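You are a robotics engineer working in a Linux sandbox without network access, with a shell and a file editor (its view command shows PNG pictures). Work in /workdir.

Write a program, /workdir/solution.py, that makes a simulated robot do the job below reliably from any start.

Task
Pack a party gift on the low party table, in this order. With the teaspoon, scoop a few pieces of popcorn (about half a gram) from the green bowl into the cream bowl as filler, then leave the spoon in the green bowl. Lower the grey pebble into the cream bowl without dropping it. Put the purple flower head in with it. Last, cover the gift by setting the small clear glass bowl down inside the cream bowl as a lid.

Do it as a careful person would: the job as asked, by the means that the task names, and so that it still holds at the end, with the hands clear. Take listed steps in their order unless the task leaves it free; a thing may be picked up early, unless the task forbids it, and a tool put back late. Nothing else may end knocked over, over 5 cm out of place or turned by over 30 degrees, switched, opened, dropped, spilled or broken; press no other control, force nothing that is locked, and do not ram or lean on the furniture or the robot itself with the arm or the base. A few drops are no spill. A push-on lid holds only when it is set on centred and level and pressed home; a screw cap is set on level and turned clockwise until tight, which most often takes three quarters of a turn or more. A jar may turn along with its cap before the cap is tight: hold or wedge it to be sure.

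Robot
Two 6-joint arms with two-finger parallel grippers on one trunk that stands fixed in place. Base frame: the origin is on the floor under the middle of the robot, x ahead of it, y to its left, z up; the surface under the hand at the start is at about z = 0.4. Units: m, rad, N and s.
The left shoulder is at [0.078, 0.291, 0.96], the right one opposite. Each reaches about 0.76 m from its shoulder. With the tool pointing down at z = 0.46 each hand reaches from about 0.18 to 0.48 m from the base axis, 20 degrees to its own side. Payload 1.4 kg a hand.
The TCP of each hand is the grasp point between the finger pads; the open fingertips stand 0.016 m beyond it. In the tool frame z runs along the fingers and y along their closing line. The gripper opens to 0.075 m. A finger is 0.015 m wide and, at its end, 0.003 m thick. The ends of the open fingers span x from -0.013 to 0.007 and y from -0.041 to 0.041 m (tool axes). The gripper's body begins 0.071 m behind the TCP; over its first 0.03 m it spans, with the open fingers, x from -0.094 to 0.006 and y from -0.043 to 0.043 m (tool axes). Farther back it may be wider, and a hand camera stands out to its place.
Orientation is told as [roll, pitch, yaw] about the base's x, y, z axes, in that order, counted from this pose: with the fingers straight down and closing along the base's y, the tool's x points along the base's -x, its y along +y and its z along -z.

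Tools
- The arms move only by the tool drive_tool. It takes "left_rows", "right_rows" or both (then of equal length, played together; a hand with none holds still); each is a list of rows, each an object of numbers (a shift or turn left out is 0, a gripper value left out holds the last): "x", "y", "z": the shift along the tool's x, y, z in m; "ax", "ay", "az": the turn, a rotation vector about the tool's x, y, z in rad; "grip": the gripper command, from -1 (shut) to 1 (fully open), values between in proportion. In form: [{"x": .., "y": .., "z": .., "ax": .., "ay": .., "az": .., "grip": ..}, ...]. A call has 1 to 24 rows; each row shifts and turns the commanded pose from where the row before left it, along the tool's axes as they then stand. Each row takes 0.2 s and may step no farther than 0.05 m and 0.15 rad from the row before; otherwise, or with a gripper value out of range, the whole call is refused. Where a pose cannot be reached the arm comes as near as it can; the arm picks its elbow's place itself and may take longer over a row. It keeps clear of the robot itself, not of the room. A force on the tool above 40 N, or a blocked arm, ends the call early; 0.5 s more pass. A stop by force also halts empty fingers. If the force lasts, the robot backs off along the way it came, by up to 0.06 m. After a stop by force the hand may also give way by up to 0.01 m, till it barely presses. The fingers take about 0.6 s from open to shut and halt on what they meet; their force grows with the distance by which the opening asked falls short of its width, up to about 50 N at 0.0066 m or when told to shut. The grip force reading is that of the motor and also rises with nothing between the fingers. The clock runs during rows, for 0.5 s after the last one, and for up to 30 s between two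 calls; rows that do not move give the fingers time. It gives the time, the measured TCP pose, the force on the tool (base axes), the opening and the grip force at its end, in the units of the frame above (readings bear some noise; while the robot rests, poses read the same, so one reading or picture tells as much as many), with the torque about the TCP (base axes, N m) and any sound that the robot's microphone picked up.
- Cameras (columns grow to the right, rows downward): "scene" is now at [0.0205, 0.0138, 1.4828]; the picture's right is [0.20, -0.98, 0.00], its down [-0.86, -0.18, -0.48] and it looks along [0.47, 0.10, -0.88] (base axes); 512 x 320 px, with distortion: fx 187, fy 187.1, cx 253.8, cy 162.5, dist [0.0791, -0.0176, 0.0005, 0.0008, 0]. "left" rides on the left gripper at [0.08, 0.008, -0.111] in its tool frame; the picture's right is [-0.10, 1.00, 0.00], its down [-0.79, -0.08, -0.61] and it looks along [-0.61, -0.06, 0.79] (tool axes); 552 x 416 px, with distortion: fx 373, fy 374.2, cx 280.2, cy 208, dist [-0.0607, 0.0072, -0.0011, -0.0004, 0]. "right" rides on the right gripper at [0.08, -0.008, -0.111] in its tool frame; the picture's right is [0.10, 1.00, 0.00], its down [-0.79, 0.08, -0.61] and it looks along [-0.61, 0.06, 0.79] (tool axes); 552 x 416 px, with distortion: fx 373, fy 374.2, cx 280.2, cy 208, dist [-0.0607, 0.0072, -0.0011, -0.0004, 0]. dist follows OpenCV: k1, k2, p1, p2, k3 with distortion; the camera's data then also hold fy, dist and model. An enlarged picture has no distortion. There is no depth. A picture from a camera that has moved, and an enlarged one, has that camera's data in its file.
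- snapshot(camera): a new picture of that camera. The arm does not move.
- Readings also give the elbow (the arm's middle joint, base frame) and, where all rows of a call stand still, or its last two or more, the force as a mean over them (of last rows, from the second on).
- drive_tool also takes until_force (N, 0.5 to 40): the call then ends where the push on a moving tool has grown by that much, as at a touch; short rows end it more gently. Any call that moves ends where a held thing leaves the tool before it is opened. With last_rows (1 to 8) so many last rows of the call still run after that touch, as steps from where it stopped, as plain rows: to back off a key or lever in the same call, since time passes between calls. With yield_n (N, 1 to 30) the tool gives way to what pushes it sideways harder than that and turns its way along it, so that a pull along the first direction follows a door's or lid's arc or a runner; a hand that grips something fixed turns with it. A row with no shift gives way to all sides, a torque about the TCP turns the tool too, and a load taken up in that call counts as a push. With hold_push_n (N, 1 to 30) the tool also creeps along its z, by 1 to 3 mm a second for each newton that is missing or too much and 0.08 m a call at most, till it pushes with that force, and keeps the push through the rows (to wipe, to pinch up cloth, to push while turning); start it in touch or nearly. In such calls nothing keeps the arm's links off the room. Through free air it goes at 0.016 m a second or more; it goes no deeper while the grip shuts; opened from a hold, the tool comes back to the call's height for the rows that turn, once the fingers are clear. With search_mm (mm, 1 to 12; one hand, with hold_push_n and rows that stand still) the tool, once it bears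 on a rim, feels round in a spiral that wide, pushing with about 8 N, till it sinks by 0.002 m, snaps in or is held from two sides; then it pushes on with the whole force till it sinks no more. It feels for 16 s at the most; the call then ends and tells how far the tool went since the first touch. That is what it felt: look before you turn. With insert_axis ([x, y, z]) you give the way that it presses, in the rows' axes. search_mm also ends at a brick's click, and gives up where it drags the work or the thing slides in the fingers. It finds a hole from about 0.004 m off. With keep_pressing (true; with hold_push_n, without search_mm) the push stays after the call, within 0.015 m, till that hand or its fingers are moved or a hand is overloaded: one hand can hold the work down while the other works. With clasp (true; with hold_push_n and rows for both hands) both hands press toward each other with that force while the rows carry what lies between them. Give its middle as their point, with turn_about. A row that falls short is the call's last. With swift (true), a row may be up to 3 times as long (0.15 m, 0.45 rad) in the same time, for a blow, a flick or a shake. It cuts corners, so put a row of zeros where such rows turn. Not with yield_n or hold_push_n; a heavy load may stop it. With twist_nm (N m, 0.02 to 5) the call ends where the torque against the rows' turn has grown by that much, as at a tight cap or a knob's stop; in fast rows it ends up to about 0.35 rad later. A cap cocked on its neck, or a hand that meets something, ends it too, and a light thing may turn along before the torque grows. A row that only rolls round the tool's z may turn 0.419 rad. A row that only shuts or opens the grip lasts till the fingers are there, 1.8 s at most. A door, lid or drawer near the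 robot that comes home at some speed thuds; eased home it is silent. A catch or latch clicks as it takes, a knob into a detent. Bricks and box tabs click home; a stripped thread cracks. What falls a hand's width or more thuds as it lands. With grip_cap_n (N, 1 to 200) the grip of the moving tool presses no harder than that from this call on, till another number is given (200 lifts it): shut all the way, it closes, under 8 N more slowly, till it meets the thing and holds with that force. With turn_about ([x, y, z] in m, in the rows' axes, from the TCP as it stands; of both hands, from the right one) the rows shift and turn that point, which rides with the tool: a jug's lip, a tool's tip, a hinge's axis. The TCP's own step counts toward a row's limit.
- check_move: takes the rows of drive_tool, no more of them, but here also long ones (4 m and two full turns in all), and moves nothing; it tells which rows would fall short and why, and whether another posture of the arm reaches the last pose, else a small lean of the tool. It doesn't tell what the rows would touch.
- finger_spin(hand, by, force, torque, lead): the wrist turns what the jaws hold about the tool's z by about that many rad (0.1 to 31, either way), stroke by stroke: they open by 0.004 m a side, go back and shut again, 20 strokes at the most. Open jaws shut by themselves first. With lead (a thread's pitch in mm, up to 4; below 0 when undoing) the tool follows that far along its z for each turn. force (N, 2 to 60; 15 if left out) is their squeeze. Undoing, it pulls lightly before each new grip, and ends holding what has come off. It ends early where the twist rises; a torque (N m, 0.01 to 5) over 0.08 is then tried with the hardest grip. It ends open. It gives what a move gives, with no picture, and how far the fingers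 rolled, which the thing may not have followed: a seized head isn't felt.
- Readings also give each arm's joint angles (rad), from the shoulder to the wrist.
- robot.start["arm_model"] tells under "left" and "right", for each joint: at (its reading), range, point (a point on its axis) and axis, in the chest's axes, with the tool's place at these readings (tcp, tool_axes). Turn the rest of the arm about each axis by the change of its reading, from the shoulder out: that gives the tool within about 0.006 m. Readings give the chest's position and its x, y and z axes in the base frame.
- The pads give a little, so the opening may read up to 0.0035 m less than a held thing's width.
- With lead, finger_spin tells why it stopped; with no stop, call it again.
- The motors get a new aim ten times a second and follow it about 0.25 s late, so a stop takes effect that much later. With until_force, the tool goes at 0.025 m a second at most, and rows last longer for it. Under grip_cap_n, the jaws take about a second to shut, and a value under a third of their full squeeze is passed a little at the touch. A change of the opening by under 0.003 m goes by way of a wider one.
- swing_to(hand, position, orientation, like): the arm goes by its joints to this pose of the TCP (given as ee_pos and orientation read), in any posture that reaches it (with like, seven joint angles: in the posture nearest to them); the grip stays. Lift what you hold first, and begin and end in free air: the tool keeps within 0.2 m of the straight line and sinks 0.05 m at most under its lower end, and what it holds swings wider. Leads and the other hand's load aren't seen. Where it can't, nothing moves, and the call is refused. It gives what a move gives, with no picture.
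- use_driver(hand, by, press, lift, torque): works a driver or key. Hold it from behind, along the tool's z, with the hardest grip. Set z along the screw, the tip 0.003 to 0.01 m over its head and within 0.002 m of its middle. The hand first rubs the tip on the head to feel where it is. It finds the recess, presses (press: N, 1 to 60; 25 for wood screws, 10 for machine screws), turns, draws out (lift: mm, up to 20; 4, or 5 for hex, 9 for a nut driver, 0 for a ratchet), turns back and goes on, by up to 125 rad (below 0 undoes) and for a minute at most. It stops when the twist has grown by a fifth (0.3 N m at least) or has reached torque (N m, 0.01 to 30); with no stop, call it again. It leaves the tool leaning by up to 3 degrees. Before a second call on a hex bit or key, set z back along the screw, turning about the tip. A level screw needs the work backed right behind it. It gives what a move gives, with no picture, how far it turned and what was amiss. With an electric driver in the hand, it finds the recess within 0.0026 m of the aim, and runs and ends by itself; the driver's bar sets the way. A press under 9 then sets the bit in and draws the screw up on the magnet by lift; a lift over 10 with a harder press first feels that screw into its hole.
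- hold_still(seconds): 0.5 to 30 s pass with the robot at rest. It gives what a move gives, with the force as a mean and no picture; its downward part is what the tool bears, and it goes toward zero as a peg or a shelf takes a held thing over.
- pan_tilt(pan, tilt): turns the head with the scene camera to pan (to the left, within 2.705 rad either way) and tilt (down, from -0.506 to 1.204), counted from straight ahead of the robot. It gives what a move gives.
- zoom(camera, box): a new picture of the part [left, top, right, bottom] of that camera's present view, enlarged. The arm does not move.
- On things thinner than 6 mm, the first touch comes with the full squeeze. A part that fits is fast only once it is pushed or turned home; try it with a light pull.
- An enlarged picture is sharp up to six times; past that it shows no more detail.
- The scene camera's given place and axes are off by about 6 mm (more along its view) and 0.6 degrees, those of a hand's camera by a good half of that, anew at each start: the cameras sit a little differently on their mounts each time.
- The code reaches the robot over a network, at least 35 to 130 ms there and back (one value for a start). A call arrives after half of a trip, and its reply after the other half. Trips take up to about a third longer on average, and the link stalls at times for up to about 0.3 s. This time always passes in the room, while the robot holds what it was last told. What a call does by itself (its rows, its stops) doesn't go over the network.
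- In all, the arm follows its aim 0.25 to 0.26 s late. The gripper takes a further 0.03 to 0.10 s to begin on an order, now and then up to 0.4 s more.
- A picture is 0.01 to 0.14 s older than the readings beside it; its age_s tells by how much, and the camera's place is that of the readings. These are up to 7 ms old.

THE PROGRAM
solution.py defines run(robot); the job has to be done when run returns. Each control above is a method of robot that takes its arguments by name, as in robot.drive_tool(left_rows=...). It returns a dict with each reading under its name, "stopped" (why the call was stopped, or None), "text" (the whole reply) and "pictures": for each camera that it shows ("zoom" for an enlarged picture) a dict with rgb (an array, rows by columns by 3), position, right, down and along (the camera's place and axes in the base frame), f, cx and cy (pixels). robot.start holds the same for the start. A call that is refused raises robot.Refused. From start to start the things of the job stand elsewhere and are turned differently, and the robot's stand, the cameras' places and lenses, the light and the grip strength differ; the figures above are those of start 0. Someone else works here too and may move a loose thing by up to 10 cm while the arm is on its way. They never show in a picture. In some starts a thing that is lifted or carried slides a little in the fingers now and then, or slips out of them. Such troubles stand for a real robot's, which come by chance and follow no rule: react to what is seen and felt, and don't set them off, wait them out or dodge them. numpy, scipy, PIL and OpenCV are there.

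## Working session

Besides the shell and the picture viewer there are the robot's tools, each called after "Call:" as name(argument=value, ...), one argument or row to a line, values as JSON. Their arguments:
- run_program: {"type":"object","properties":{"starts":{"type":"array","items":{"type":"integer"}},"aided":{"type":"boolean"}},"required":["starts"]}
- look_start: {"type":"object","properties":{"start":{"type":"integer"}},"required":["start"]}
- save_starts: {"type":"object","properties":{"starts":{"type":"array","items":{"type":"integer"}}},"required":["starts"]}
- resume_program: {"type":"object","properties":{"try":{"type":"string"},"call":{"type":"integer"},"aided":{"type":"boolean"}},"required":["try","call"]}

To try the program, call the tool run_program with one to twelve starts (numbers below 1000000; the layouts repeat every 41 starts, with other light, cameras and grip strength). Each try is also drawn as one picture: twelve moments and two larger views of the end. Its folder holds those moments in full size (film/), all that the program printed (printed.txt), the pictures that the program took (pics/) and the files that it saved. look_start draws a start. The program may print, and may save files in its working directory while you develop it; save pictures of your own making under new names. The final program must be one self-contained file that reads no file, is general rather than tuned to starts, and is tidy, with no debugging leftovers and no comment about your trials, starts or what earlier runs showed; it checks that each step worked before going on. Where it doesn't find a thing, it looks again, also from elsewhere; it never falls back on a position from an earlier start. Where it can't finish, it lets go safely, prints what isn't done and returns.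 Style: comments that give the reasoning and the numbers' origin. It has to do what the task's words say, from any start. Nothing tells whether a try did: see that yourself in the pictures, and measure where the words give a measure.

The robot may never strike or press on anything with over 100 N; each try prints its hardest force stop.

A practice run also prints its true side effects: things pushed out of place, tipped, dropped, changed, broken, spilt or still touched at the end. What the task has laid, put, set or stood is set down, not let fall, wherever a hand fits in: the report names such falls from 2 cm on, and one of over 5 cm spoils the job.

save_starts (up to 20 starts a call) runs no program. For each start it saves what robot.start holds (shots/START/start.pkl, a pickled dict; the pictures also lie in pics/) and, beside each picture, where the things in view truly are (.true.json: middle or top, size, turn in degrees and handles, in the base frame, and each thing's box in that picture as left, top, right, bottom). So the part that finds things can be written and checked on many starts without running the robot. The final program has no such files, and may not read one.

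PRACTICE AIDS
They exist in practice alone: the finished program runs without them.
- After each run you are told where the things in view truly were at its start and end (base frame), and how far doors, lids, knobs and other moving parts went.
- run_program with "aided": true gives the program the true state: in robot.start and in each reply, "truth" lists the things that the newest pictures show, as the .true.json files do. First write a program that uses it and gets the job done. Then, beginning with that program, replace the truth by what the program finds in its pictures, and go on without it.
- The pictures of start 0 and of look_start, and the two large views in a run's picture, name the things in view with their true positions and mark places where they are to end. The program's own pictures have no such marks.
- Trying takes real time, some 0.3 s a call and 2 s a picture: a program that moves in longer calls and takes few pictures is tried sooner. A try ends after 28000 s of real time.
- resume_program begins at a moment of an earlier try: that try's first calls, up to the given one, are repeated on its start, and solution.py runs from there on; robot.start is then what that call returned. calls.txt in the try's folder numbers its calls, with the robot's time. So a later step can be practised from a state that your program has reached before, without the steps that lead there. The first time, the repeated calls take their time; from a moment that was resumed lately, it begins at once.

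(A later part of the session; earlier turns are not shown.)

```bash
cd /workdir; ls; ls src dev; wc -l src/*.py; cat src/60_planning.py
```

```text
__pycache__
dev
log.txt
pics
runs
shots
solution.py
src
start0
dev:
ba.py
ba2.py
base0.py
base1.py
build.sh
cmd.py
common.py
cream_labels.pkl
debug.py
ed.py
ends.py
evl.py
exp1.py
exp10.py
exp11.py
exp12.py
exp2.py
exp3.py
exp4.py
exp5.py
exp6.py
exp7.py
exp8.py
exp9.py
flo.py
giftsim.py
kin.py
lane.py
layouts.pkl
lg.sh
load.py
mock.py
mont.py
moves.py
plan.py
pnp0.py
pop.py
popeval.py
popset.py
sheet.py
spoon_labels.pkl
spoon_points.pkl
sum.py
tab.py
tab2.py
tips.py
turnsim.py

src:
05_about.py
10_geometry.py
15_shapes.py
20_belief.py
30_vision.py
32_fingers.py
35_looks.py
37_popcorn.py
40_motion.py
50_world.py
60_planning.py
65_search.py
68_handling.py
70_spoon.py
80_gift.py
90_run.py
    13 src/05_about.py
   165 src/10_geometry.py
   109 src/15_shapes.py
    90 src/20_belief.py
   290 src/30_vision.py
    14 src/32_fingers.py
   173 src/35_looks.py
    55 src/37_popcorn.py
   187 src/40_motion.py
   167 src/50_world.py
    73 src/60_planning.py
    91 src/65_search.py
   122 src/68_handling.py
   350 src/70_spoon.py
   284 src/80_gift.py
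    73 src/90_run.py
  2256 total


# --------------------------------------------------------------------------- choosing poses

CLUTTER = 12 * MM  # what the hand's body keeps above the table: brushes lie there, 6 mm high


def outward(hand, point):
    """The direction from the hand's shoulder to a point."""
    return bearing(np.asarray(point) - hand.chain.base)


def fingertips(pose, opening):
    """The corners of both fingers' ends."""
    corners = box([-7, 6], [0, 3], [16]) + [0, opening / 2, 0]
    return apply(pose, np.r_[corners, corners * [1, -1, 1]])


def lowered(pose, opening, height):
    """The pose moved up or down until the fingers' lowest corner is at that height."""
    return shift(z=height - fingertips(pose, opening)[..., Z].min(-1)) @ pose


def choose(hand, ways, cost, opening, load=NOTHING, ignore=(), least_room=1 * MM):
    """The index of the best of these ways, each a row of poses, or None if none will do.

    A way has to be within reach, and to keep the hand and its load (points in the tool
    frame) off the bowls. Costs count like radians of unwanted turn; joints within 0.08
    rad of a limit add to them, and so does room of less than 10 mm.
    """
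    reserve = hand.reserve(ways).min(-1)
    cost = np.where(reserve >= 0, cost + 5 * np.maximum(0.08 - reserve, 0), np.inf)
    points = hand_skin(hand.side, opening)
    body = points[:, Z] < -60 * MM
    order, best = np.argsort(cost), (np.inf, None)
    for first in range(0, min(len(order), 1500), 10):
        batch = order[first:first + 10]
        if cost[batch[0]] >= best[0]:
            break
        placed = apply(ways[batch], points)
        room = np.minimum(hand.world.room(placed, ignore),
                          placed[..., body, Z].min(-1) - TABLE - CLUTTER)
        room = np.minimum(room, hand.world.room(apply(ways[batch], load), ignore)).min(-1)
        total = np.where(room > least_room, cost[batch] + 60 * np.maximum(0.01 - room, 0), np.inf)
        if total.min() < best[0]:
            best = total.min(), batch[total.argmin()]
    return best[1]


def best_way(hand, ways, *arguments, **options):
    best = choose(hand, ways, *arguments, **options)
    if best is None:
        raise Trouble(f"the {hand.side} arm has no way to get there")
    return ways[best]


def raised(poses, *heights):
    """For each of the poses, a row of it lifted by these heights."""
    return shift(z=np.array(heights)) @ poses[:, None]


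def vantage(hand, point, distance, aside=0.0, least_lean=0.0):
    """A pose from which the camera looks down on point, at about that distance.

    The point is put a quarter of the way up the picture, where no finger hides it.
    """
    azimuth, lean, far = grid(np.arange(-30, 31, 10) * DEG, np.arange(least_lean, 0.9, 5 * DEG),
                              distance * np.array([1, 1.15, 1.3, 1.5]))
    poses = aimed(outward(hand, point) + aside + azimuth, lean)
    sight = place_of(poses @ hand.world.mounts[hand.side] @ shift(0, -0.27 * far, far))
    poses = shift(*(point - sight).T) @ poses
    cost = lean + 3 * far + 0.3 * abs(azimuth) + 100 * np.maximum(CLEAR + 0.02 - poses[:, Z, 3], 0)
    return best_way(hand, poses[:, None], cost, WIDEST, hand.load())[0]
```

```bash
cd /workdir; cat src/80_gift.py
```

```text
# --------------------------------------------------------------------------- the gift

CREAM = VESSELS["cream bowl"]
PEBBLE_ASIDE = 10 * MM  # from the bowl's middle: the flower then has room beside it


def is_in_cream(hand, name, within):
    """Look from close by whether a thing lies in the cream bowl, that near its middle."""
    inspect(hand, name)
    return apart(hand.world.place(name), hand.world.place("cream bowl")) < within


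def has_flower(hand):
    """Look with the head for purple in the cream bowl: on its edge the flower still shows 5 cm2."""
    park(hand)
    view = view_of_cream(hand.world)
    spots = box(range(-55, 56, 2), range(-55, 56, 2), [30])
    spots = spots[apart(spots, [0, 0]) < 55 * MM] + hand.world.place("cream bowl")
    purple = view.sample(LOOKS["flower"].likeness(view), view.pixels(spots))
    return np.nansum(purple) * (2 * MM) ** 2 > 250 * MM**2


def over_cream(hand, plan):
    """Carry the load over the cream bowl, and look. plan gives the tool's pose for setting it in.

    The fingers stop over the bowl's middle: the glass's cut foot then hides none of the rim.
    """
    def hover():
        pose = plan()
        lift = CLEAR - apply(pose, np.r_[hand.load(), fingertips(np.eye(4), WIDEST)])[:, Z].min()
        above = shift(*(hand.world.place("cream bowl") - place_of(pose))[:2], lift) @ pose
        hand.travel(hand.within_reach(above), step=20 * MM, swing=6 * DEG)
        return pose

    for _ in range(3):
        hover()
        if has_stayed(hand, "cream bowl"):
            break
    else:
        search(hand.world, "cream bowl")
    return hover()  # the look may have changed the plan, even by half a turn


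def seat(hand, pose, above):
    """Lower the load into the cream bowl by feel, the tool to about this pose.

    Popcorn or the flower may hold it up by 14 mm. If it stops higher, it has met the
    sloping wall, and would slide down from there: then it is tried nearer the middle.
    """
    for _ in range(3):
        sink_to(hand, pose, above)
        if not hand.feel_down(above + 14 * MM):
            raise Trouble(f"the {hand.holds} did not come to rest")
        if hand.pose()[Z, 3] - pose[Z, 3] < 15 * MM:
            return
        inward = hand.world.place("cream bowl") - hand.world.place(hand.holds)
        pose = hand.within_reach(shift(*inward[:2] / 2) @ pose)


def take_pebble(hand):
    """Across its width, with the fingers' ends 6 mm under its waist."""
    inspect(hand, "pebble")
    yaw, lean, tilt = grid(np.array([-15, 0, 15, 165, 180, 195]) * DEG,
                           np.arange(-30, 46, 7.5) * DEG, np.arange(-30, 31, 10) * DEG)
    waist, opening = PEBBLE_SIZE * [0, 0, 0.5], PEBBLE_SIZE[Y] + 17 * MM
    grasps = pinch(turn(Z, yaw) @ turn(X, tilt) @ aimed(0.0, lean), PEBBLE_SIZE[Y], waist,
                   5 * MM - abs(np.sin(tilt)) * PEBBLE_SIZE[Y] / 2)
    # A grasp is the better, the more ways there are to lay the pebble in the cream bowl with it.
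    ends = shift(*hand.world.place("cream bowl")) @ turn(Z, np.arange(0, 360, 15) * DEG)
    ways = np.sum(hand.reserve(ends @ grasps[:, None]) > 0.01, axis=1)
    cost = abs(np.sin(yaw)) + 2 * abs(tilt) + 0.5 * abs(lean - 25 * DEG) + 3 / (ways + 0.5)
    grasp = best_grasp(hand, "pebble", grasps, cost, opening, least_room=-3 * MM)
    if grasp is None:
        raise Trouble("the pebble is out of reach")
    touch_down(hand, "pebble", grasp, opening)
    take(hand, "pebble", grasp, 20, 30 * MM, 48 * MM)


def pebble_place(hand, pieces):
    """The tool's pose for setting the pebble on the bowl's floor, clear of the popcorn.

    pieces are counted from the bowl's foot.
    """
    yaw, aside, ahead = grid(np.arange(0, 360, 10) * DEG,
                             np.array([-1, -0.6, 0.6, 1]) * PEBBLE_ASIDE, np.array([-6, 0, 6]) * MM)
    poses = turn(Z, yaw) @ shift(ahead, aside, BOWL_FLOOR)
    local = apply(np.linalg.inv(poses), pieces)[..., :2]
    under_pebble = 1 - np.linalg.norm(local / (PEBBLE_SIZE + PIECE_SIZE)[:2] * 2, axis=-1)
    flower = np.c_[0 * aside, -np.sign(aside) * (PEBBLE_SIZE[Y] / 2 + PETAL_TIPS[0])]
    under_flower = 1 - apart(local, flower[:, None]) / (PETAL_TIPS[0] + PIECE_SIZE[X] / 2)
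    cost = ((4 * np.maximum(under_pebble, 0) + 0.5 * np.maximum(under_flower, 0)).sum(1)
            - 60 * abs(aside) + 20 * abs(ahead))
    tools = shift(*hand.world.place("cream bowl")) @ poses @ np.linalg.inv(hand.held())
    return best_way(hand, raised(tools, 0, HOVER), cost, hand.opening + 6 * MM,
                    least_room=-3 * MM)[0]


def lower_pebble(world):
    hand = world.hands["left"]
    park(world.hands["right"])
    park(hand)
    pieces = popcorn_in_cream(world) - world.place("cream bowl")
    if not hand.holds:
        take_pebble(hand)
    hand.rise(HOVER, step=10 * MM)
    seat(hand, over_cream(hand, lambda: pebble_place(hand, pieces)), above=6 * MM)
    let_go(hand, 10 * MM)
    if not is_in_cream(hand, "pebble", within=55 * MM):
        raise Trouble("the pebble is not in the cream bowl")


def take_glass(hand):
    """By its wall, one finger inside and one outside: at 126 mm it is too wide for the hand."""
    inspect(hand, "glass bowl")
    aside, spin = grid(np.arange(-90, 91, 10) * DEG, np.array([-90, 90]) * DEG)
    way = outward(hand, hand.world.place("glass bowl")) + aside
    # The fingers lean as the wall does, so that the glass stays level, and end 15 mm under the rim.
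    grasps = (turn(Z, way) @ shift(-54 * MM, 0, 25 * MM) @ aimed(0.0, 23 * DEG, spin)
              @ shift(z=-16 * MM))
    grasp = best_grasp(hand, "glass bowl", grasps, 0.3 * abs(aside) + 0.01 * spin, 28 * MM,
                       ignore=["glass bowl"])
    if grasp is None:
        raise Trouble("the glass bowl is out of reach")
    come_down(hand, "glass bowl", grasp, 28 * MM)
    take(hand, "glass bowl", grasp, 200, 1.5 * MM, 8 * MM)


def off_lane(hand, flowers, things):
    """How far each of the things is from the lane that the hand needs to each of the flowers.

    Far out the hand lies flat, and takes up 20 cm from the flower toward the shoulder.
    A bowl 12 cm off that line is well out of its way.
    """
    lanes = apply(shift(*flowers.T) @ turn(Z, outward(hand, flowers)),
                  np.outer(np.linspace(-0.2, 0, 21), [1, 0, 0]))
    return np.minimum(apart(lanes[:, :, None], things).min(1), 0.12)


def spots_for_glass(hand):
    """The places near the glass that have bare paper for its foot, and room for its rim."""
    world, glass = hand.world, hand.world.place("glass bowl")
    park(hand)
    view = world.view("scene", glass, 0.45)
    spots = glass + np.transpose(grid(np.arange(-8, 4), np.arange(-15, 16), [0])) * 10 * MM
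    foot = spots[:, None] + np.r_[ring(20 * MM, 0, 8), ring(40 * MM, 0, 24)]
    bare = view.sample(cv2.medianBlur(view.bare(), 5), view.pixels(foot)) > 0.5
    bare |= (apart(foot, glass) < 80 * MM) | (apart(foot, world.place("flower")) < 35 * MM)
    room = world.room(spots[:, None] + SKINS["glass bowl"], ["glass bowl"])
    return spots[bare.all(1) & ((room > 8 * MM) | (apart(spots, glass) < 5 * MM))]


def rake_flower(hand, goal):
    """Draw the flower to goal with the foot of the held glass, which reaches 5 cm past the fingers.

    The foot is tipped over the flower's far edge, so that it hooks and need not rely on friction.
    """
    flower = hand.world.place("flower")
    aside, pitch, yaw = grid(np.arange(-30, 31, 10) * DEG, np.arange(0, 21, 2.5) * DEG,
                             np.arange(0, 360, 10) * DEG)
    glass = (turn(Z, bearing(flower - goal) + aside) @ shift(PETAL_TIPS[0] + 8 * MM, 0, 3 * MM)
             @ turn(Y, pitch) @ shift(-GLASS_WALL[0, 0]) @ turn(Z, yaw))
    ends = shift(*np.transpose([flower, goal, flower + [0, 0, HOVER]]))
    way = best_way(hand, ends @ (glass @ np.linalg.inv(hand.held()))[:, None],
                   0.5 * abs(aside) - 3 * pitch, hand.opening, hand.load())
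    hand.travel(way[2], step=20 * MM, swing=6 * DEG)
    sink_to(hand, way[0], above=14 * MM)
    hand.feel_down(26 * MM)
    hand.move(shift(*goal - flower) @ hand.aimed_pose(), step=5 * MM, touching=True)
    hand.rise(HOVER, step=8 * MM)
    hand.world.settle("flower", shift(*goal))


def make_way(hand):
    """Bring the flower within reach, and the glass out of the hand's way to it."""
    world = hand.world
    spots = spots_for_glass(hand)
    take_glass(hand)
    for _ in range(3):
        flower = world.place("flower")
        if apart(flower, hand.chain.base) < 0.5:  # the arm can grasp it up to 0.505 m
            break
        way = outward(hand, flower) + np.arange(-8, 9) * DEG
        goals = np.c_[hand.chain.base[:2] + 0.48 * np.c_[np.cos(way), np.sin(way)], TABLE + 0 * way]
        merit = (off_lane(hand, goals, spots).max(1)
                 + off_lane(hand, goals, world.place("cream bowl"))[:, 0]
                 + np.minimum(world.inland(goals), 0.05) - 0.2 * apart(goals, flower))
        rake_flower(hand, goals[merit.argmax()])
        hand.travel(shift(-0.12) @ hand.pose(), step=20 * MM, swing=6 * DEG)
        if not world.see(world.view("scene", flower, 0.35), "flower"):
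            break
    merit = (off_lane(hand, world.place("flower")[None], spots)[0]
             - 0.1 * apart(spots, spots.mean(0)))
    poses = shift(*spots[merit.argmax()]) @ turn(Z, np.arange(0, 360, 5) * DEG)
    tools = poses @ np.linalg.inv(hand.held())
    change = np.linalg.norm(hand.posture(tools) - hand.joints, axis=-1)
    set_down(hand, best_way(hand, raised(tools, 0, -5 * MM), change, 28 * MM)[0] @ hand.held())


def take_flower(hand):
    """Across its middle, with 4 N: it is soft, and weighs next to nothing."""
    world, opening = hand.world, FLOWER_SIZE[Y] + 20 * MM
    for _ in range(3):
        inspect(hand, "flower")
        aside, lean = grid(np.arange(-90, 91, 15) * DEG, np.arange(10, 46, 5) * DEG)
        way = outward(hand, world.place("flower")) + aside
        # It is the low, rear corner of a leaning finger that has to meet the flower's middle.
        grasps = turn(Z, way) @ shift(7 * MM * np.tan(lean)) @ pinch(
            aimed(0.0, lean), opening, FLOWER_SIZE * [0, 0, 0.5])
        grasp = best_grasp(hand, "flower", grasps, 0.3 * abs(aside) + 0.3 * abs(lean - 25 * DEG),
                           opening, least_room=4 * MM)
        if grasp is not None:
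            touch_down(hand, "flower", grasp, opening)
            hand.rise(2 * MM)  # the paper would hold back fingers that shut so gently
            return take(hand, "flower", grasp, 4, 30 * MM, 54 * MM)
        make_way(hand)
    raise Trouble("the flower is out of reach")


def filling(world, points, pieces):
    """The height of what lies under points in the cream bowl, or within 2 mm of that."""
    bowl = world.place("cream bowl")
    height = bowl[Z] + CREAM.inside(apart(points, bowl) + 2 * MM)
    domes = [(world.where("pebble"), PEBBLE_SIZE)]
    domes += [(shift(*bowl + [*piece[:2], CREAM.inside(apart(piece, [0, 0]))]), PIECE_SIZE)
              for piece in pieces]
    for pose, size in domes:
        local = apply(np.linalg.inv(pose), points)[..., :2] / (size[:2] / 2 + 2 * MM)
        dome = 1 - np.sum(local**2, -1)
        top = pose[Z, 3] + size[Z] / 2 * (1 + np.sqrt(np.maximum(dome, 0)))
        height = np.where(dome > 0, np.maximum(height, top), height)
    return height


def flower_place(hand, pieces):
    """The tool's pose for leaving the flower as low as it goes: on the slope beside the pebble."""
    world, opening = hand.world, hand.opening + 8 * MM
    side, radius, tilt, yaw = grid(np.arange(0, 360, 15) * DEG, MM * np.array([30, 34]),
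                                   np.array([0, 12, 24, 36]) * DEG, np.arange(0, 360, 20) * DEG)
    poses = (shift(*world.place("cream bowl")) @ turn(Z, side) @ shift(radius) @ turn(Y, -tilt)
             @ turn(Z, yaw - side))
    tools = poses @ np.linalg.inv(hand.held())
    points = np.concatenate([apply(poses, SKINS["flower"]), fingertips(tools, opening)], 1)
    lift = (filling(world, points, pieces) - points[..., Z]).max(-1) + 1 * MM
    # What counts most is what lies under its middle, for there it sinks when it is let go.
    under = filling(world, points[:, :16], pieces).mean(-1) - poses[:, Z, 3]
    return best_way(hand, raised(shift(z=lift) @ tools, 0, HOVER), 150 * under + 50 * lift, opening,
                    least_room=0)[0]


def put_flower(world):
    hand = world.hands["left"]
    if has_flower(hand):
        return
    pieces = popcorn_in_cream(world) - world.place("cream bowl")
    if not hand.holds:
        take_flower(hand)
    sink_to(hand, over_cream(hand, lambda: flower_place(hand, pieces)), above=0)
    let_go(hand, 10 * MM)
    if not has_flower(hand):
        raise Trouble("the flower is not in the cream bowl")


def lid_place(hand):
    """The tool's pose for setting the glass on the pebble, in the middle of the cream bowl."""
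    world = hand.world
    foot = world.ground("glass bowl", world.place("cream bowl"))
    tools = turn(Z, np.arange(0, 360, 10) * DEG) @ np.linalg.inv(hand.held())
    # There are 7 mm between the two bowls all round; the outer finger gets 3 mm more.
    tools = shift(*(foot - place_of(tools) * [1, 1, 0] * 3 / 60).T) @ tools
    change = np.linalg.norm(hand.posture(tools) - hand.joints, axis=-1)
    return best_way(hand, raised(tools, 0, HOVER), 0.2 * change, 0, least_room=-5 * MM)[0]


def set_lid(world):
    hand = world.hands["left"]
    if not hand.holds:
        take_glass(hand)
    seat(hand, over_cream(hand, lambda: lid_place(hand)), above=10 * MM)
    let_go(hand, 9 * MM)
    if not is_in_cream(hand, "glass bowl", within=20 * MM):
        raise Trouble("the glass bowl is not inside the cream bowl")
    park(hand)
```

```bash
cd /workdir; cat src/40_motion.py
```

```text
# --------------------------------------------------------------------------- moving

# How far friction leaves each joint behind its command (rad), from the readings of slow moves.
LAG = np.array([0.003, 0.012, 0.004, 0.004, 0.004, 0.004])
WIDEST = 75 * MM
NOTHING = np.zeros((0, 3))  # the points of an empty hand's load
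CLEAR = TABLE + 0.09  # hand and load travel above this; a bowl with the spoon in it is 80 mm high


class Hand:
    """Moves one arm so that its tool truly gets to a pose.

    Two errors are made up for. The belief tells what the readings get wrong.
    Friction acts like play: a joint stops LAG short of its command, so every
    command leads by that much in the way that the joint is turning.
    """

    def __init__(self, world, side):
        self.world, self.side, self.chain = world, side, world.chains[side]
        self.aim = self.command = self.joints
        self.way = self.run = np.zeros(6)  # each joint's last direction, and how far it went so
        self.squeeze = 200  # the cap on the fingers' force
        self.source = None  # the pose from which the thing in the fingers was taken
        # Within the joints' ranges, the shoulder keeps from turning into the trunk, the
        # elbow from being straight, and the wrist from folding the camera onto the forearm.
        self.low = np.maximum(self.chain.low + LAG, [-np.inf, 0, 0.42, -1.0, -np.inf, -np.inf])
        self.high = np.minimum(self.chain.high - LAG, [0.93] + [np.inf] * 5)

    @property
    def joints(self):
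        return self.world.joints[self.side]

    @property
    def opening(self):
        return self.world.openings[self.side]

    @property
    def holds(self):
        """The name of the thing in the fingers, or None."""
        holders = self.world.belief.holder
        return next((name for name in holders if holders[name] == self.side), None)

    def pose(self):
        return self.world.belief.tool(self.side, self.world.joints)

    def held(self):
        """The pose of the thing in the fingers, in the tool's frame."""
        return np.linalg.inv(self.pose()) @ self.world.where(self.holds)

    def load(self):
        return apply(self.held(), SKINS[self.holds]) if self.holds else NOTHING

    def has_lost(self):
        """The fingers keep pressing, so they shut when a thing slips out: to 0.6 mm or less."""
        return self.holds is not None and self.opening < 1 * MM

    def posture(self, pose):
        """The readings at which the tool has this pose."""
        return self.chain.inverse(pose) - self.world.belief.joint_error(self.side)

    def reserve(self, pose):
        """How far (rad) the posture for a pose is from the nearest limit; below 0 if beyond."""
        posture = self.posture(pose)
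        return np.nan_to_num(np.minimum(posture - self.low, self.high - posture).min(-1), nan=-1)

    def within_reach(self, pose):
        """The pose, drawn toward the shoulder by as much as it takes to reach it."""
        way, back = bearing(place_of(pose) - self.chain.base), np.arange(0, 80, 0.5) * MM
        poses = shift(-back * np.cos(way), -back * np.sin(way)) @ pose
        return poses[np.argmax(self.reserve(poses) >= 0)]

    def play(self, postures, touching=False):
        """Go through postures, one each 0.2 s. In touch, the unmade part of a move is kept."""
        if not np.all(np.isfinite(postures)):
            raise Trouble("a pose is out of reach")
        rows = []
        for posture in np.clip(postures, self.chain.low + LAG, self.chain.high - LAG):
            change = posture - self.aim
            moves = abs(change) > 0.001  # the readings' last digit
            way = np.where(moves, np.sign(change), self.way)
            self.run = self.run * (way == self.way) + abs(change) * moves
            self.aim, self.way = np.where(moves, posture, self.aim), way
            command = np.where(moves, posture + way * LAG, self.command)
            before, after = self.chain.forward(np.array([self.command, command]))
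            for pose in between(before, after, 0.049, 0.148):  # the limits of a row
                step = map(float, six_of(np.linalg.inv(before) @ pose))
                rows.append(dict(zip(("x", "y", "z", "ax", "ay", "az"), step)))
                before = pose
            self.command = command
        for first in range(0, len(rows), 24):
            self.drive(rows[first:first + 24])
            if self.has_lost():
                self.halt(f"the {self.holds} has slipped out")
        if not touching:
            # A joint that followed is at the edge of its play, whatever the sums say.
            followed = self.run - (self.aim - self.joints) * self.way > 0.0015
            within_play = np.clip(self.command - self.joints, -LAG, LAG)
            lead = np.where(followed, self.way * LAG, within_play)
            short = np.linalg.norm(place_of(self.aimed_pose() - self.pose()))
            self.aim, self.command, self.run = self.joints, self.joints + lead, np.zeros(6)
            if short > 30 * MM:  # a free move ends within 12 mm
                raise Trouble(f"the {self.side} arm fell short")

    def drive(self, rows, **options):
        stopped = self.world.call("drive_tool", **{self.side + "_rows": rows}, **options)["stopped"]
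        if stopped:
            self.halt(stopped)

    def halt(self, reason):
        self.aim = self.command = self.joints
        self.run = np.zeros(6)
        raise Trouble(f"the {self.side} arm halted: {reason}")

    def follow(self, poses, step=25 * MM, swing=6 * DEG, touching=False):
        """Go along straight lines through these poses, at most step and swing in 0.2 s."""
        way = [self.aimed_pose()]
        for pose in poses:
            way.extend(between(way[-1], pose, step, swing))
        self.play(self.posture(np.array(way[1:])), touching)

    def move(self, pose, **pace):
        self.follow([pose], **pace)

    def settle(self, pose, within=1.8 * MM):
        """Take out what a move has left over, slowly; a turn counts at 10 cm from the tool."""
        for _ in range(3):
            error = six_of(np.linalg.inv(self.pose()) @ pose)
            if np.linalg.norm(error * [1, 1, 1, 0.1, 0.1, 0.1]) < within:
                return
            self.move(pose, step=1.5 * MM)

    def travel(self, pose, step=35 * MM, swing=8 * DEG):
        """Rise until hand and load are clear, swing across by the joints, and come down to pose.

        Between two postures that the arm can take it can take all, which does not hold
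        for a straight line near the edge of its reach.
        """
        points = np.concatenate([*hand_parts(self.side, self.opening), self.load()])
        error, here = self.world.belief.joint_error(self.side), self.pose()

        def lowest(poses):
            return apply(poses, points)[..., Z].min()

        for extra in np.arange(5, 100, 15) * MM:  # what hangs from the hand may dip on the way
            ends = [shift(z=max(CLEAR + extra - lowest(end), 0)) @ end for end in (here, pose)]
            corners = self.posture(np.array([here, *ends, pose]))
            if lowest(self.chain.forward(np.linspace(*corners[1:3], 20) + error)) > CLEAR:
                break
        postures = []
        for a, b in zip(corners, corners[1:]):
            if np.all(np.isfinite(b - a)) and abs(b - a).max() < 0.002:
                continue
            fine = np.linspace(a, b, 201)
            poses = self.chain.forward(fine)
            length = np.linalg.norm(np.diff(place_of(poses), axis=0), axis=1).sum()
            count = np.nan_to_num(max(length / step, np.linalg.norm(b - a) / swing / 1.3))
            postures.extend(np.linspace(a, b, int(count) + 2)[1:])
        self.play(np.array(postures or [corners[-1]]))

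    def aimed_pose(self):
        """Where the tool would be if nothing were in its way."""
        return self.chain.forward(self.aim + self.world.belief.joint_error(self.side))

    def feel_down(self, farthest, step=2 * MM):
        """Sink in small steps until something bears the hand; tells whether it did.

        Friction hides a light touch from the force reading, but it shows in how far
        the tool stays behind its aim: up to 2 mm in free air, and 3 mm at about 6 N.
        """
        start = self.pose()
        for depth in np.arange(step, farthest + step, step):
            self.move(self.within_reach(shift(z=-depth) @ start), touching=True)
            if self.pose()[Z, 3] - self.aimed_pose()[Z, 3] > 2.7 * MM:
                return True
        return False

    def rise(self, height, step=15 * MM):
        self.move(shift(z=height) @ self.pose(), step=step)

    def grip(self, opening, force=200):
        """Open or shut the fingers to this width, pressing with that force at most."""
        grip = float(np.clip(2 * opening / WIDEST - 1, -1, 1))
        self.squeeze = force
        self.drive([{"grip": grip}], grip_cap_n=force)
        return self.opening
```

```bash
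cd /workdir; cat src/68_handling.py src/65_search.py src/90_run.py src/05_about.py
```

```text
# --------------------------------------------------------------------------- taking and letting go
# A grasp is a pose of the tool in the thing's frame.

# How well a thing's pose in the fingers is known: along it, across the closing line, and upward.
IN_HAND = np.array([2 * MM, 0.5 * MM, 1.5 * MM, 4 * DEG, 2 * DEG, 1 * DEG])
HOVER = 50 * MM
SEE_THROUGH = 26 * MM  # an opening at which the camera sees the spoon's cup between the fingers


def pinch(axes, opening, point, clearance=0.0):
    """Poses with these axes that have point between the fingers, and their ends at that height."""
    pose = lowered(axes, opening, clearance)
    along = (point[..., Z] - pose[..., Z, 3]) / pose[..., Z, Z]
    offset = point - place_of(pose) - along[..., None] * pose[..., :3, Z]
    return shift(offset[..., X], offset[..., Y]) @ pose


def best_grasp(hand, name, grasps, cost, opening, **options):
    """The best of these grasps, or None. Feeling for the table takes 5 mm of reach beyond it."""
    ways = raised(hand.world.where(name) @ grasps, -5 * MM, HOVER)
    ways[hand.reserve(ways[:, 0]) > 0, 0, Z, 3] += 5 * MM
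    best = choose(hand, ways, cost, opening, **options)
    return None if best is None else grasps[best]


def come_down(hand, name, grasp, opening, above=0.0):
    """Bring the open fingers down to a grasp, or to that much above it, with a look on the way."""
    world = hand.world
    hand.grip(max(opening, SEE_THROUGH))
    hand.travel(shift(z=HOVER) @ world.where(name) @ grasp)
    if not has_stayed(hand, name):
        raise Trouble(f"the {name} is not where it was")
    if opening < SEE_THROUGH:
        hand.grip(opening)
    world.handled.add(name)
    goal = hand.within_reach(shift(z=above) @ world.where(name) @ grasp)
    near = goal @ shift(z=-20 * MM)
    hand.move(near, step=10 * MM)
    hand.settle(near)
    hand.move(goal, step=4 * MM)


def touch_down(hand, name, grasp, opening):
    """Come down to a grasp on a flat thing: the last millimetres are felt, not seen."""
    come_down(hand, name, grasp, opening, above=6 * MM)
    if not hand.feel_down(24 * MM):
        raise Trouble("the fingers did not find the table")


def draw_in(hand, name, points):
    """Lay a fingertip on a thing that is too far to grasp, and draw it 5 cm nearer.

    points are the places for the finger, in the thing's frame; the nearest is best. The
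    finger clings to the thing better than the paper does. The arm reaches farthest
    with the fingers open, leaning by 47 degrees and rolled by 45.
    """
    world, strokes, costs = hand.world, [], []
    aside, spin = grid(np.arange(-40, 41, 20) * DEG, np.array([45, -45]) * DEG)
    for point in apply(world.where(name), points):
        way = outward(hand, point)
        back = shift(-0.06 * np.cos(way), -0.06 * np.sin(way))  # the arm gives way by 1-2 cm
        for axes, turned in zip(aimed(way + aside, 47 * DEG, spin), abs(aside)):
            tips = fingertips(axes, WIDEST)
            pose = shift(*point - tips[tips[:, Z].argmin()]) @ axes
            start = hand.within_reach(pose)
            strokes.append([start, back @ start, pose])
            costs.append(turned + 20 * apart(point, hand.chain.base)
                         + 100 * apart(place_of(start), place_of(pose)))
    strokes = np.array(strokes)
    best = choose(hand, strokes[:, :2], np.array(costs), WIDEST)
    if best is None:
        raise Trouble(f"the {name} is out of reach")
    come_down(hand, name, np.linalg.inv(world.where(name)) @ strokes[best, 2], WIDEST, above=6 * MM)
    hand.feel_down(14 * MM)
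    stroke = place_of(strokes[best, 1] - strokes[best, 0])
    hand.move(shift(*stroke) @ hand.aimed_pose(), step=4 * MM, touching=True)
    hand.rise(HOVER)


def take(hand, name, grasp, force, least, most):
    """Shut the fingers, which have to stop at a width between least and most."""
    world, opening = hand.world, hand.opening
    if not least < hand.grip(0, force) < most:
        hand.grip(opening)
        raise Trouble(f"the fingers missed the {name}")
    # The fingers centre the thing; only its place across the closing line is taken from sight.
    across = np.cross(grasp[:3, Y], [0, 0, 1])
    error = place_of(np.linalg.inv(world.where(name)) @ hand.pose()) - place_of(grasp)
    grasp = shift(*across * (error @ across)) @ grasp
    hand.source = world.where(name)
    world.belief.put(name, np.linalg.inv(grasp), IN_HAND, hand.side)
    hand.rise(10 * MM, step=4 * MM)


def let_go(hand, gap):
    """Open the fingers by gap, draw them out along their length, and rise."""
    name = hand.holds
    pose = hand.world.where(name)
    hand.grip(hand.opening + gap)
    hand.world.settle(name, pose)
    out = hand.pose() @ shift(z=-25 * MM)
    hand.follow([out, shift(z=HOVER / 2) @ out], step=6 * MM)


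def sink_to(hand, pose, above):
    near = shift(z=above + 15 * MM) @ pose
    hand.follow([shift(z=hand.pose()[Z, 3] - pose[Z, 3]) @ pose, near], step=10 * MM)
    hand.settle(near)
    hand.move(shift(z=above) @ pose, step=4 * MM)


def set_down(hand, pose, gap=16 * MM):
    """Set the held thing down by feel, so that it rests at this pose."""
    tool = hand.within_reach(pose @ np.linalg.inv(hand.held()))
    if apart(place_of(tool), place_of(hand.pose())) > 20 * MM:
        hand.travel(shift(z=30 * MM) @ tool, step=20 * MM, swing=6 * DEG)
    sink_to(hand, tool, above=6 * MM)
    if not hand.feel_down(24 * MM):
        raise Trouble(f"the {hand.holds} did not come to rest")
    let_go(hand, gap)


# --------------------------------------------------------------------------- looking for things

BOWLS = ("green bowl", "cream bowl")


def park(hand):
    """Up and out to the side, where the arm hides nothing from the head."""
    sign = 1 if hand.side == "left" else -1
    hand.travel(shift(0.33, sign * 0.46, 0.70) @ aimed(sign * 0.5, 0.0))


def pick_out(world, names, views, middles):
    """Take in the best sighting of each thing in these views. Gives the names not found."""
    missing = []
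    for name in names:
        found = [LOOKS[name].find(view, middle, 0.24) for view, middle in zip(views, middles)]
        best = max(filter(None, found), key=lambda s: s.score * s.share * s.shown, default=None)
        if best:
            world.accept(name, best)
        else:
            missing.append(name)
    return missing


def search(world, *names):
    """Look for things all over the table: with the head, and then with the hands' cameras."""
    for hand in world.hands.values():
        park(hand)
    middles = [np.array([0.47, y, TABLE]) for y in (-0.26, 0, 0.26)]
    names = pick_out(world, names, [world.view("scene", m, 0.42) for m in middles], middles)
    for side, ys in (("left", (0.1, 0.3)), ("right", (-0.1, -0.3))):
        hand = world.hands[side]
        for middle in (np.array([0.48, y, TABLE]) for y in ys if names):
            hand.travel(vantage(hand, middle, 0.33))
            names = pick_out(world, names, [world.view(side)], [middle])
            park(hand)
    if names:
        raise Trouble(f"the {names[0]} is not to be found")


def glance(hand, name):
    """One picture from the hand: tells whether the thing was found in it.

    The bowls are taken in whenever they show, since they tie the views together.
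    """
    world = hand.world
    view = world.view(hand.side)
    for bowl in VESSELS:
        if bowl != name and world.stands(bowl):
            in_view = np.isfinite(view.sample(view.light, view.pixels(world.place(bowl)[None])))
            world.see(view, bowl, reach=0.13 if in_view else 0.03)
    return world.see(view, name)


def has_stayed(hand, name):
    """Look, without moving, whether a thing is still where it was. Someone may have moved it."""
    world = hand.world
    before = world.place(name)
    seen = glance(hand, name) or world.see(world.view("scene", before, 0.35), name)
    return seen and apart(world.place(name), before) < 12 * MM


def calibrate(hand, bowl):
    """Three views of a bowl from different sides show how the arm's readings err."""
    world, views = hand.world, []
    inward = 1 if hand.side == "right" else -1
    hand.grip(WIDEST)
    for distance, aside, lean in ((0.33, 0, 0), (0.28, 0.5, 0), (0.25, -0.3, 25 * DEG)):
        hand.travel(vantage(hand, world.place(bowl) + [0, 0, 0.05], distance, inward * aside, lean))
        views.append(world.view(hand.side))
        for name in BOWLS:
            world.see(views[-1], name)
    world.find_fingers(views)


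def inspect(hand, name):
    """Find a thing from close by. If it does not show, look from elsewhere, then all over."""
    world = hand.world
    for aside in (0, 0.6, 0, -0.6, 0.3):
        before = world.place(name)
        hand.travel(vantage(hand, before + [0, 0, LOOKS[name].height], 0.23, aside))
        if hand.opening < 50 * MM and not hand.holds:
            hand.grip(WIDEST)  # shut fingers stand in the middle of the picture
        if glance(hand, name):
            if apart(world.place(name), before) < 40 * MM:  # else it was at the picture's edge
                return
        elif aside:
            search(world, name)
    raise Trouble(f"the {name} does not show from close by")


# --------------------------------------------------------------------------- the job


def find_things(world):
    for hand in world.hands.values():
        park(hand)
    world.turn_head(0.0, 1.15)  # straight ahead and down: the table's near half is in view
    world.find_table(world.view("scene", [0.5, 0, TABLE], 0.7))
    search(world, *THINGS)
    for side, bowl in (("left", "cream bowl"), ("right", "green bowl")):
        calibrate(world.hands[side], bowl)
        if side == "left":
            park(world.hands[side])


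def recover(world):
    """After a mishap: lift the hands clear, and note what has slipped out of the fingers."""
    world.call("hold_still", seconds=1.5)
    for hand in world.hands.values():
        with suppress(Trouble):
            if hand.holds:
                hand.grip(0, hand.squeeze)
            if hand.has_lost():
                world.settle(hand.holds, world.where(hand.holds))
            if hand.pose()[Z, 3] < CLEAR:
                hand.rise(HOVER)


def give_up(world):
    """Put back what is still held, and take the hands away."""
    for hand in world.hands.values():
        for _ in range(3):
            try:
                if hand.holds:
                    set_down(hand, hand.source)
                park(hand)
                break
            except (Trouble, world.robot.Refused):
                recover(world)


STEPS = [(find_things, "find the things"),
         (scoop_popcorn, "scoop the popcorn into the cream bowl"),
         (leave_spoon, "leave the spoon in the green bowl"),
         (lower_pebble, "lower the pebble into the cream bowl"),
         (put_flower, "put the flower in with it"),
         (set_lid, "cover the gift with the glass bowl")]


ATTEMPTS = 6


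def succeeds(world, step):
    for _ in range(ATTEMPTS):
        try:
            step(world)
            return True
        except (Trouble, world.robot.Refused) as trouble:
            print(f"{step.__name__}: {trouble}")
            recover(world)
    return False


def run(robot):
    world = World(robot)
    for done, (step, _) in enumerate(STEPS):
        if not succeeds(world, step):
            give_up(world)
            print("Not done:", "; ".join(words for _, words in STEPS[done:]))
            return
    print("The gift is packed.")
"""Pack a party gift: popcorn, a pebble and a flower in the cream bowl, under the glass bowl.

The right hand works the spoon; the left hand moves the pebble, the flower and the glass.

The arms are soft and their readings are some degrees off, while the job needs millimetres.
So every picture feeds one Kalman filter, which holds the errors of the arms and the cameras
together with the things' poses. The hands look again just before they take or set down
anything, since someone else may have moved it, and they feel for the last millimetres.
Each step ends with a look at its result, and is begun afresh if that is not as it should be.

From top to bottom: poses and kinematics, shapes, the filter, pictures, moving, the world,
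planning, and then the steps of the job.
"""
```

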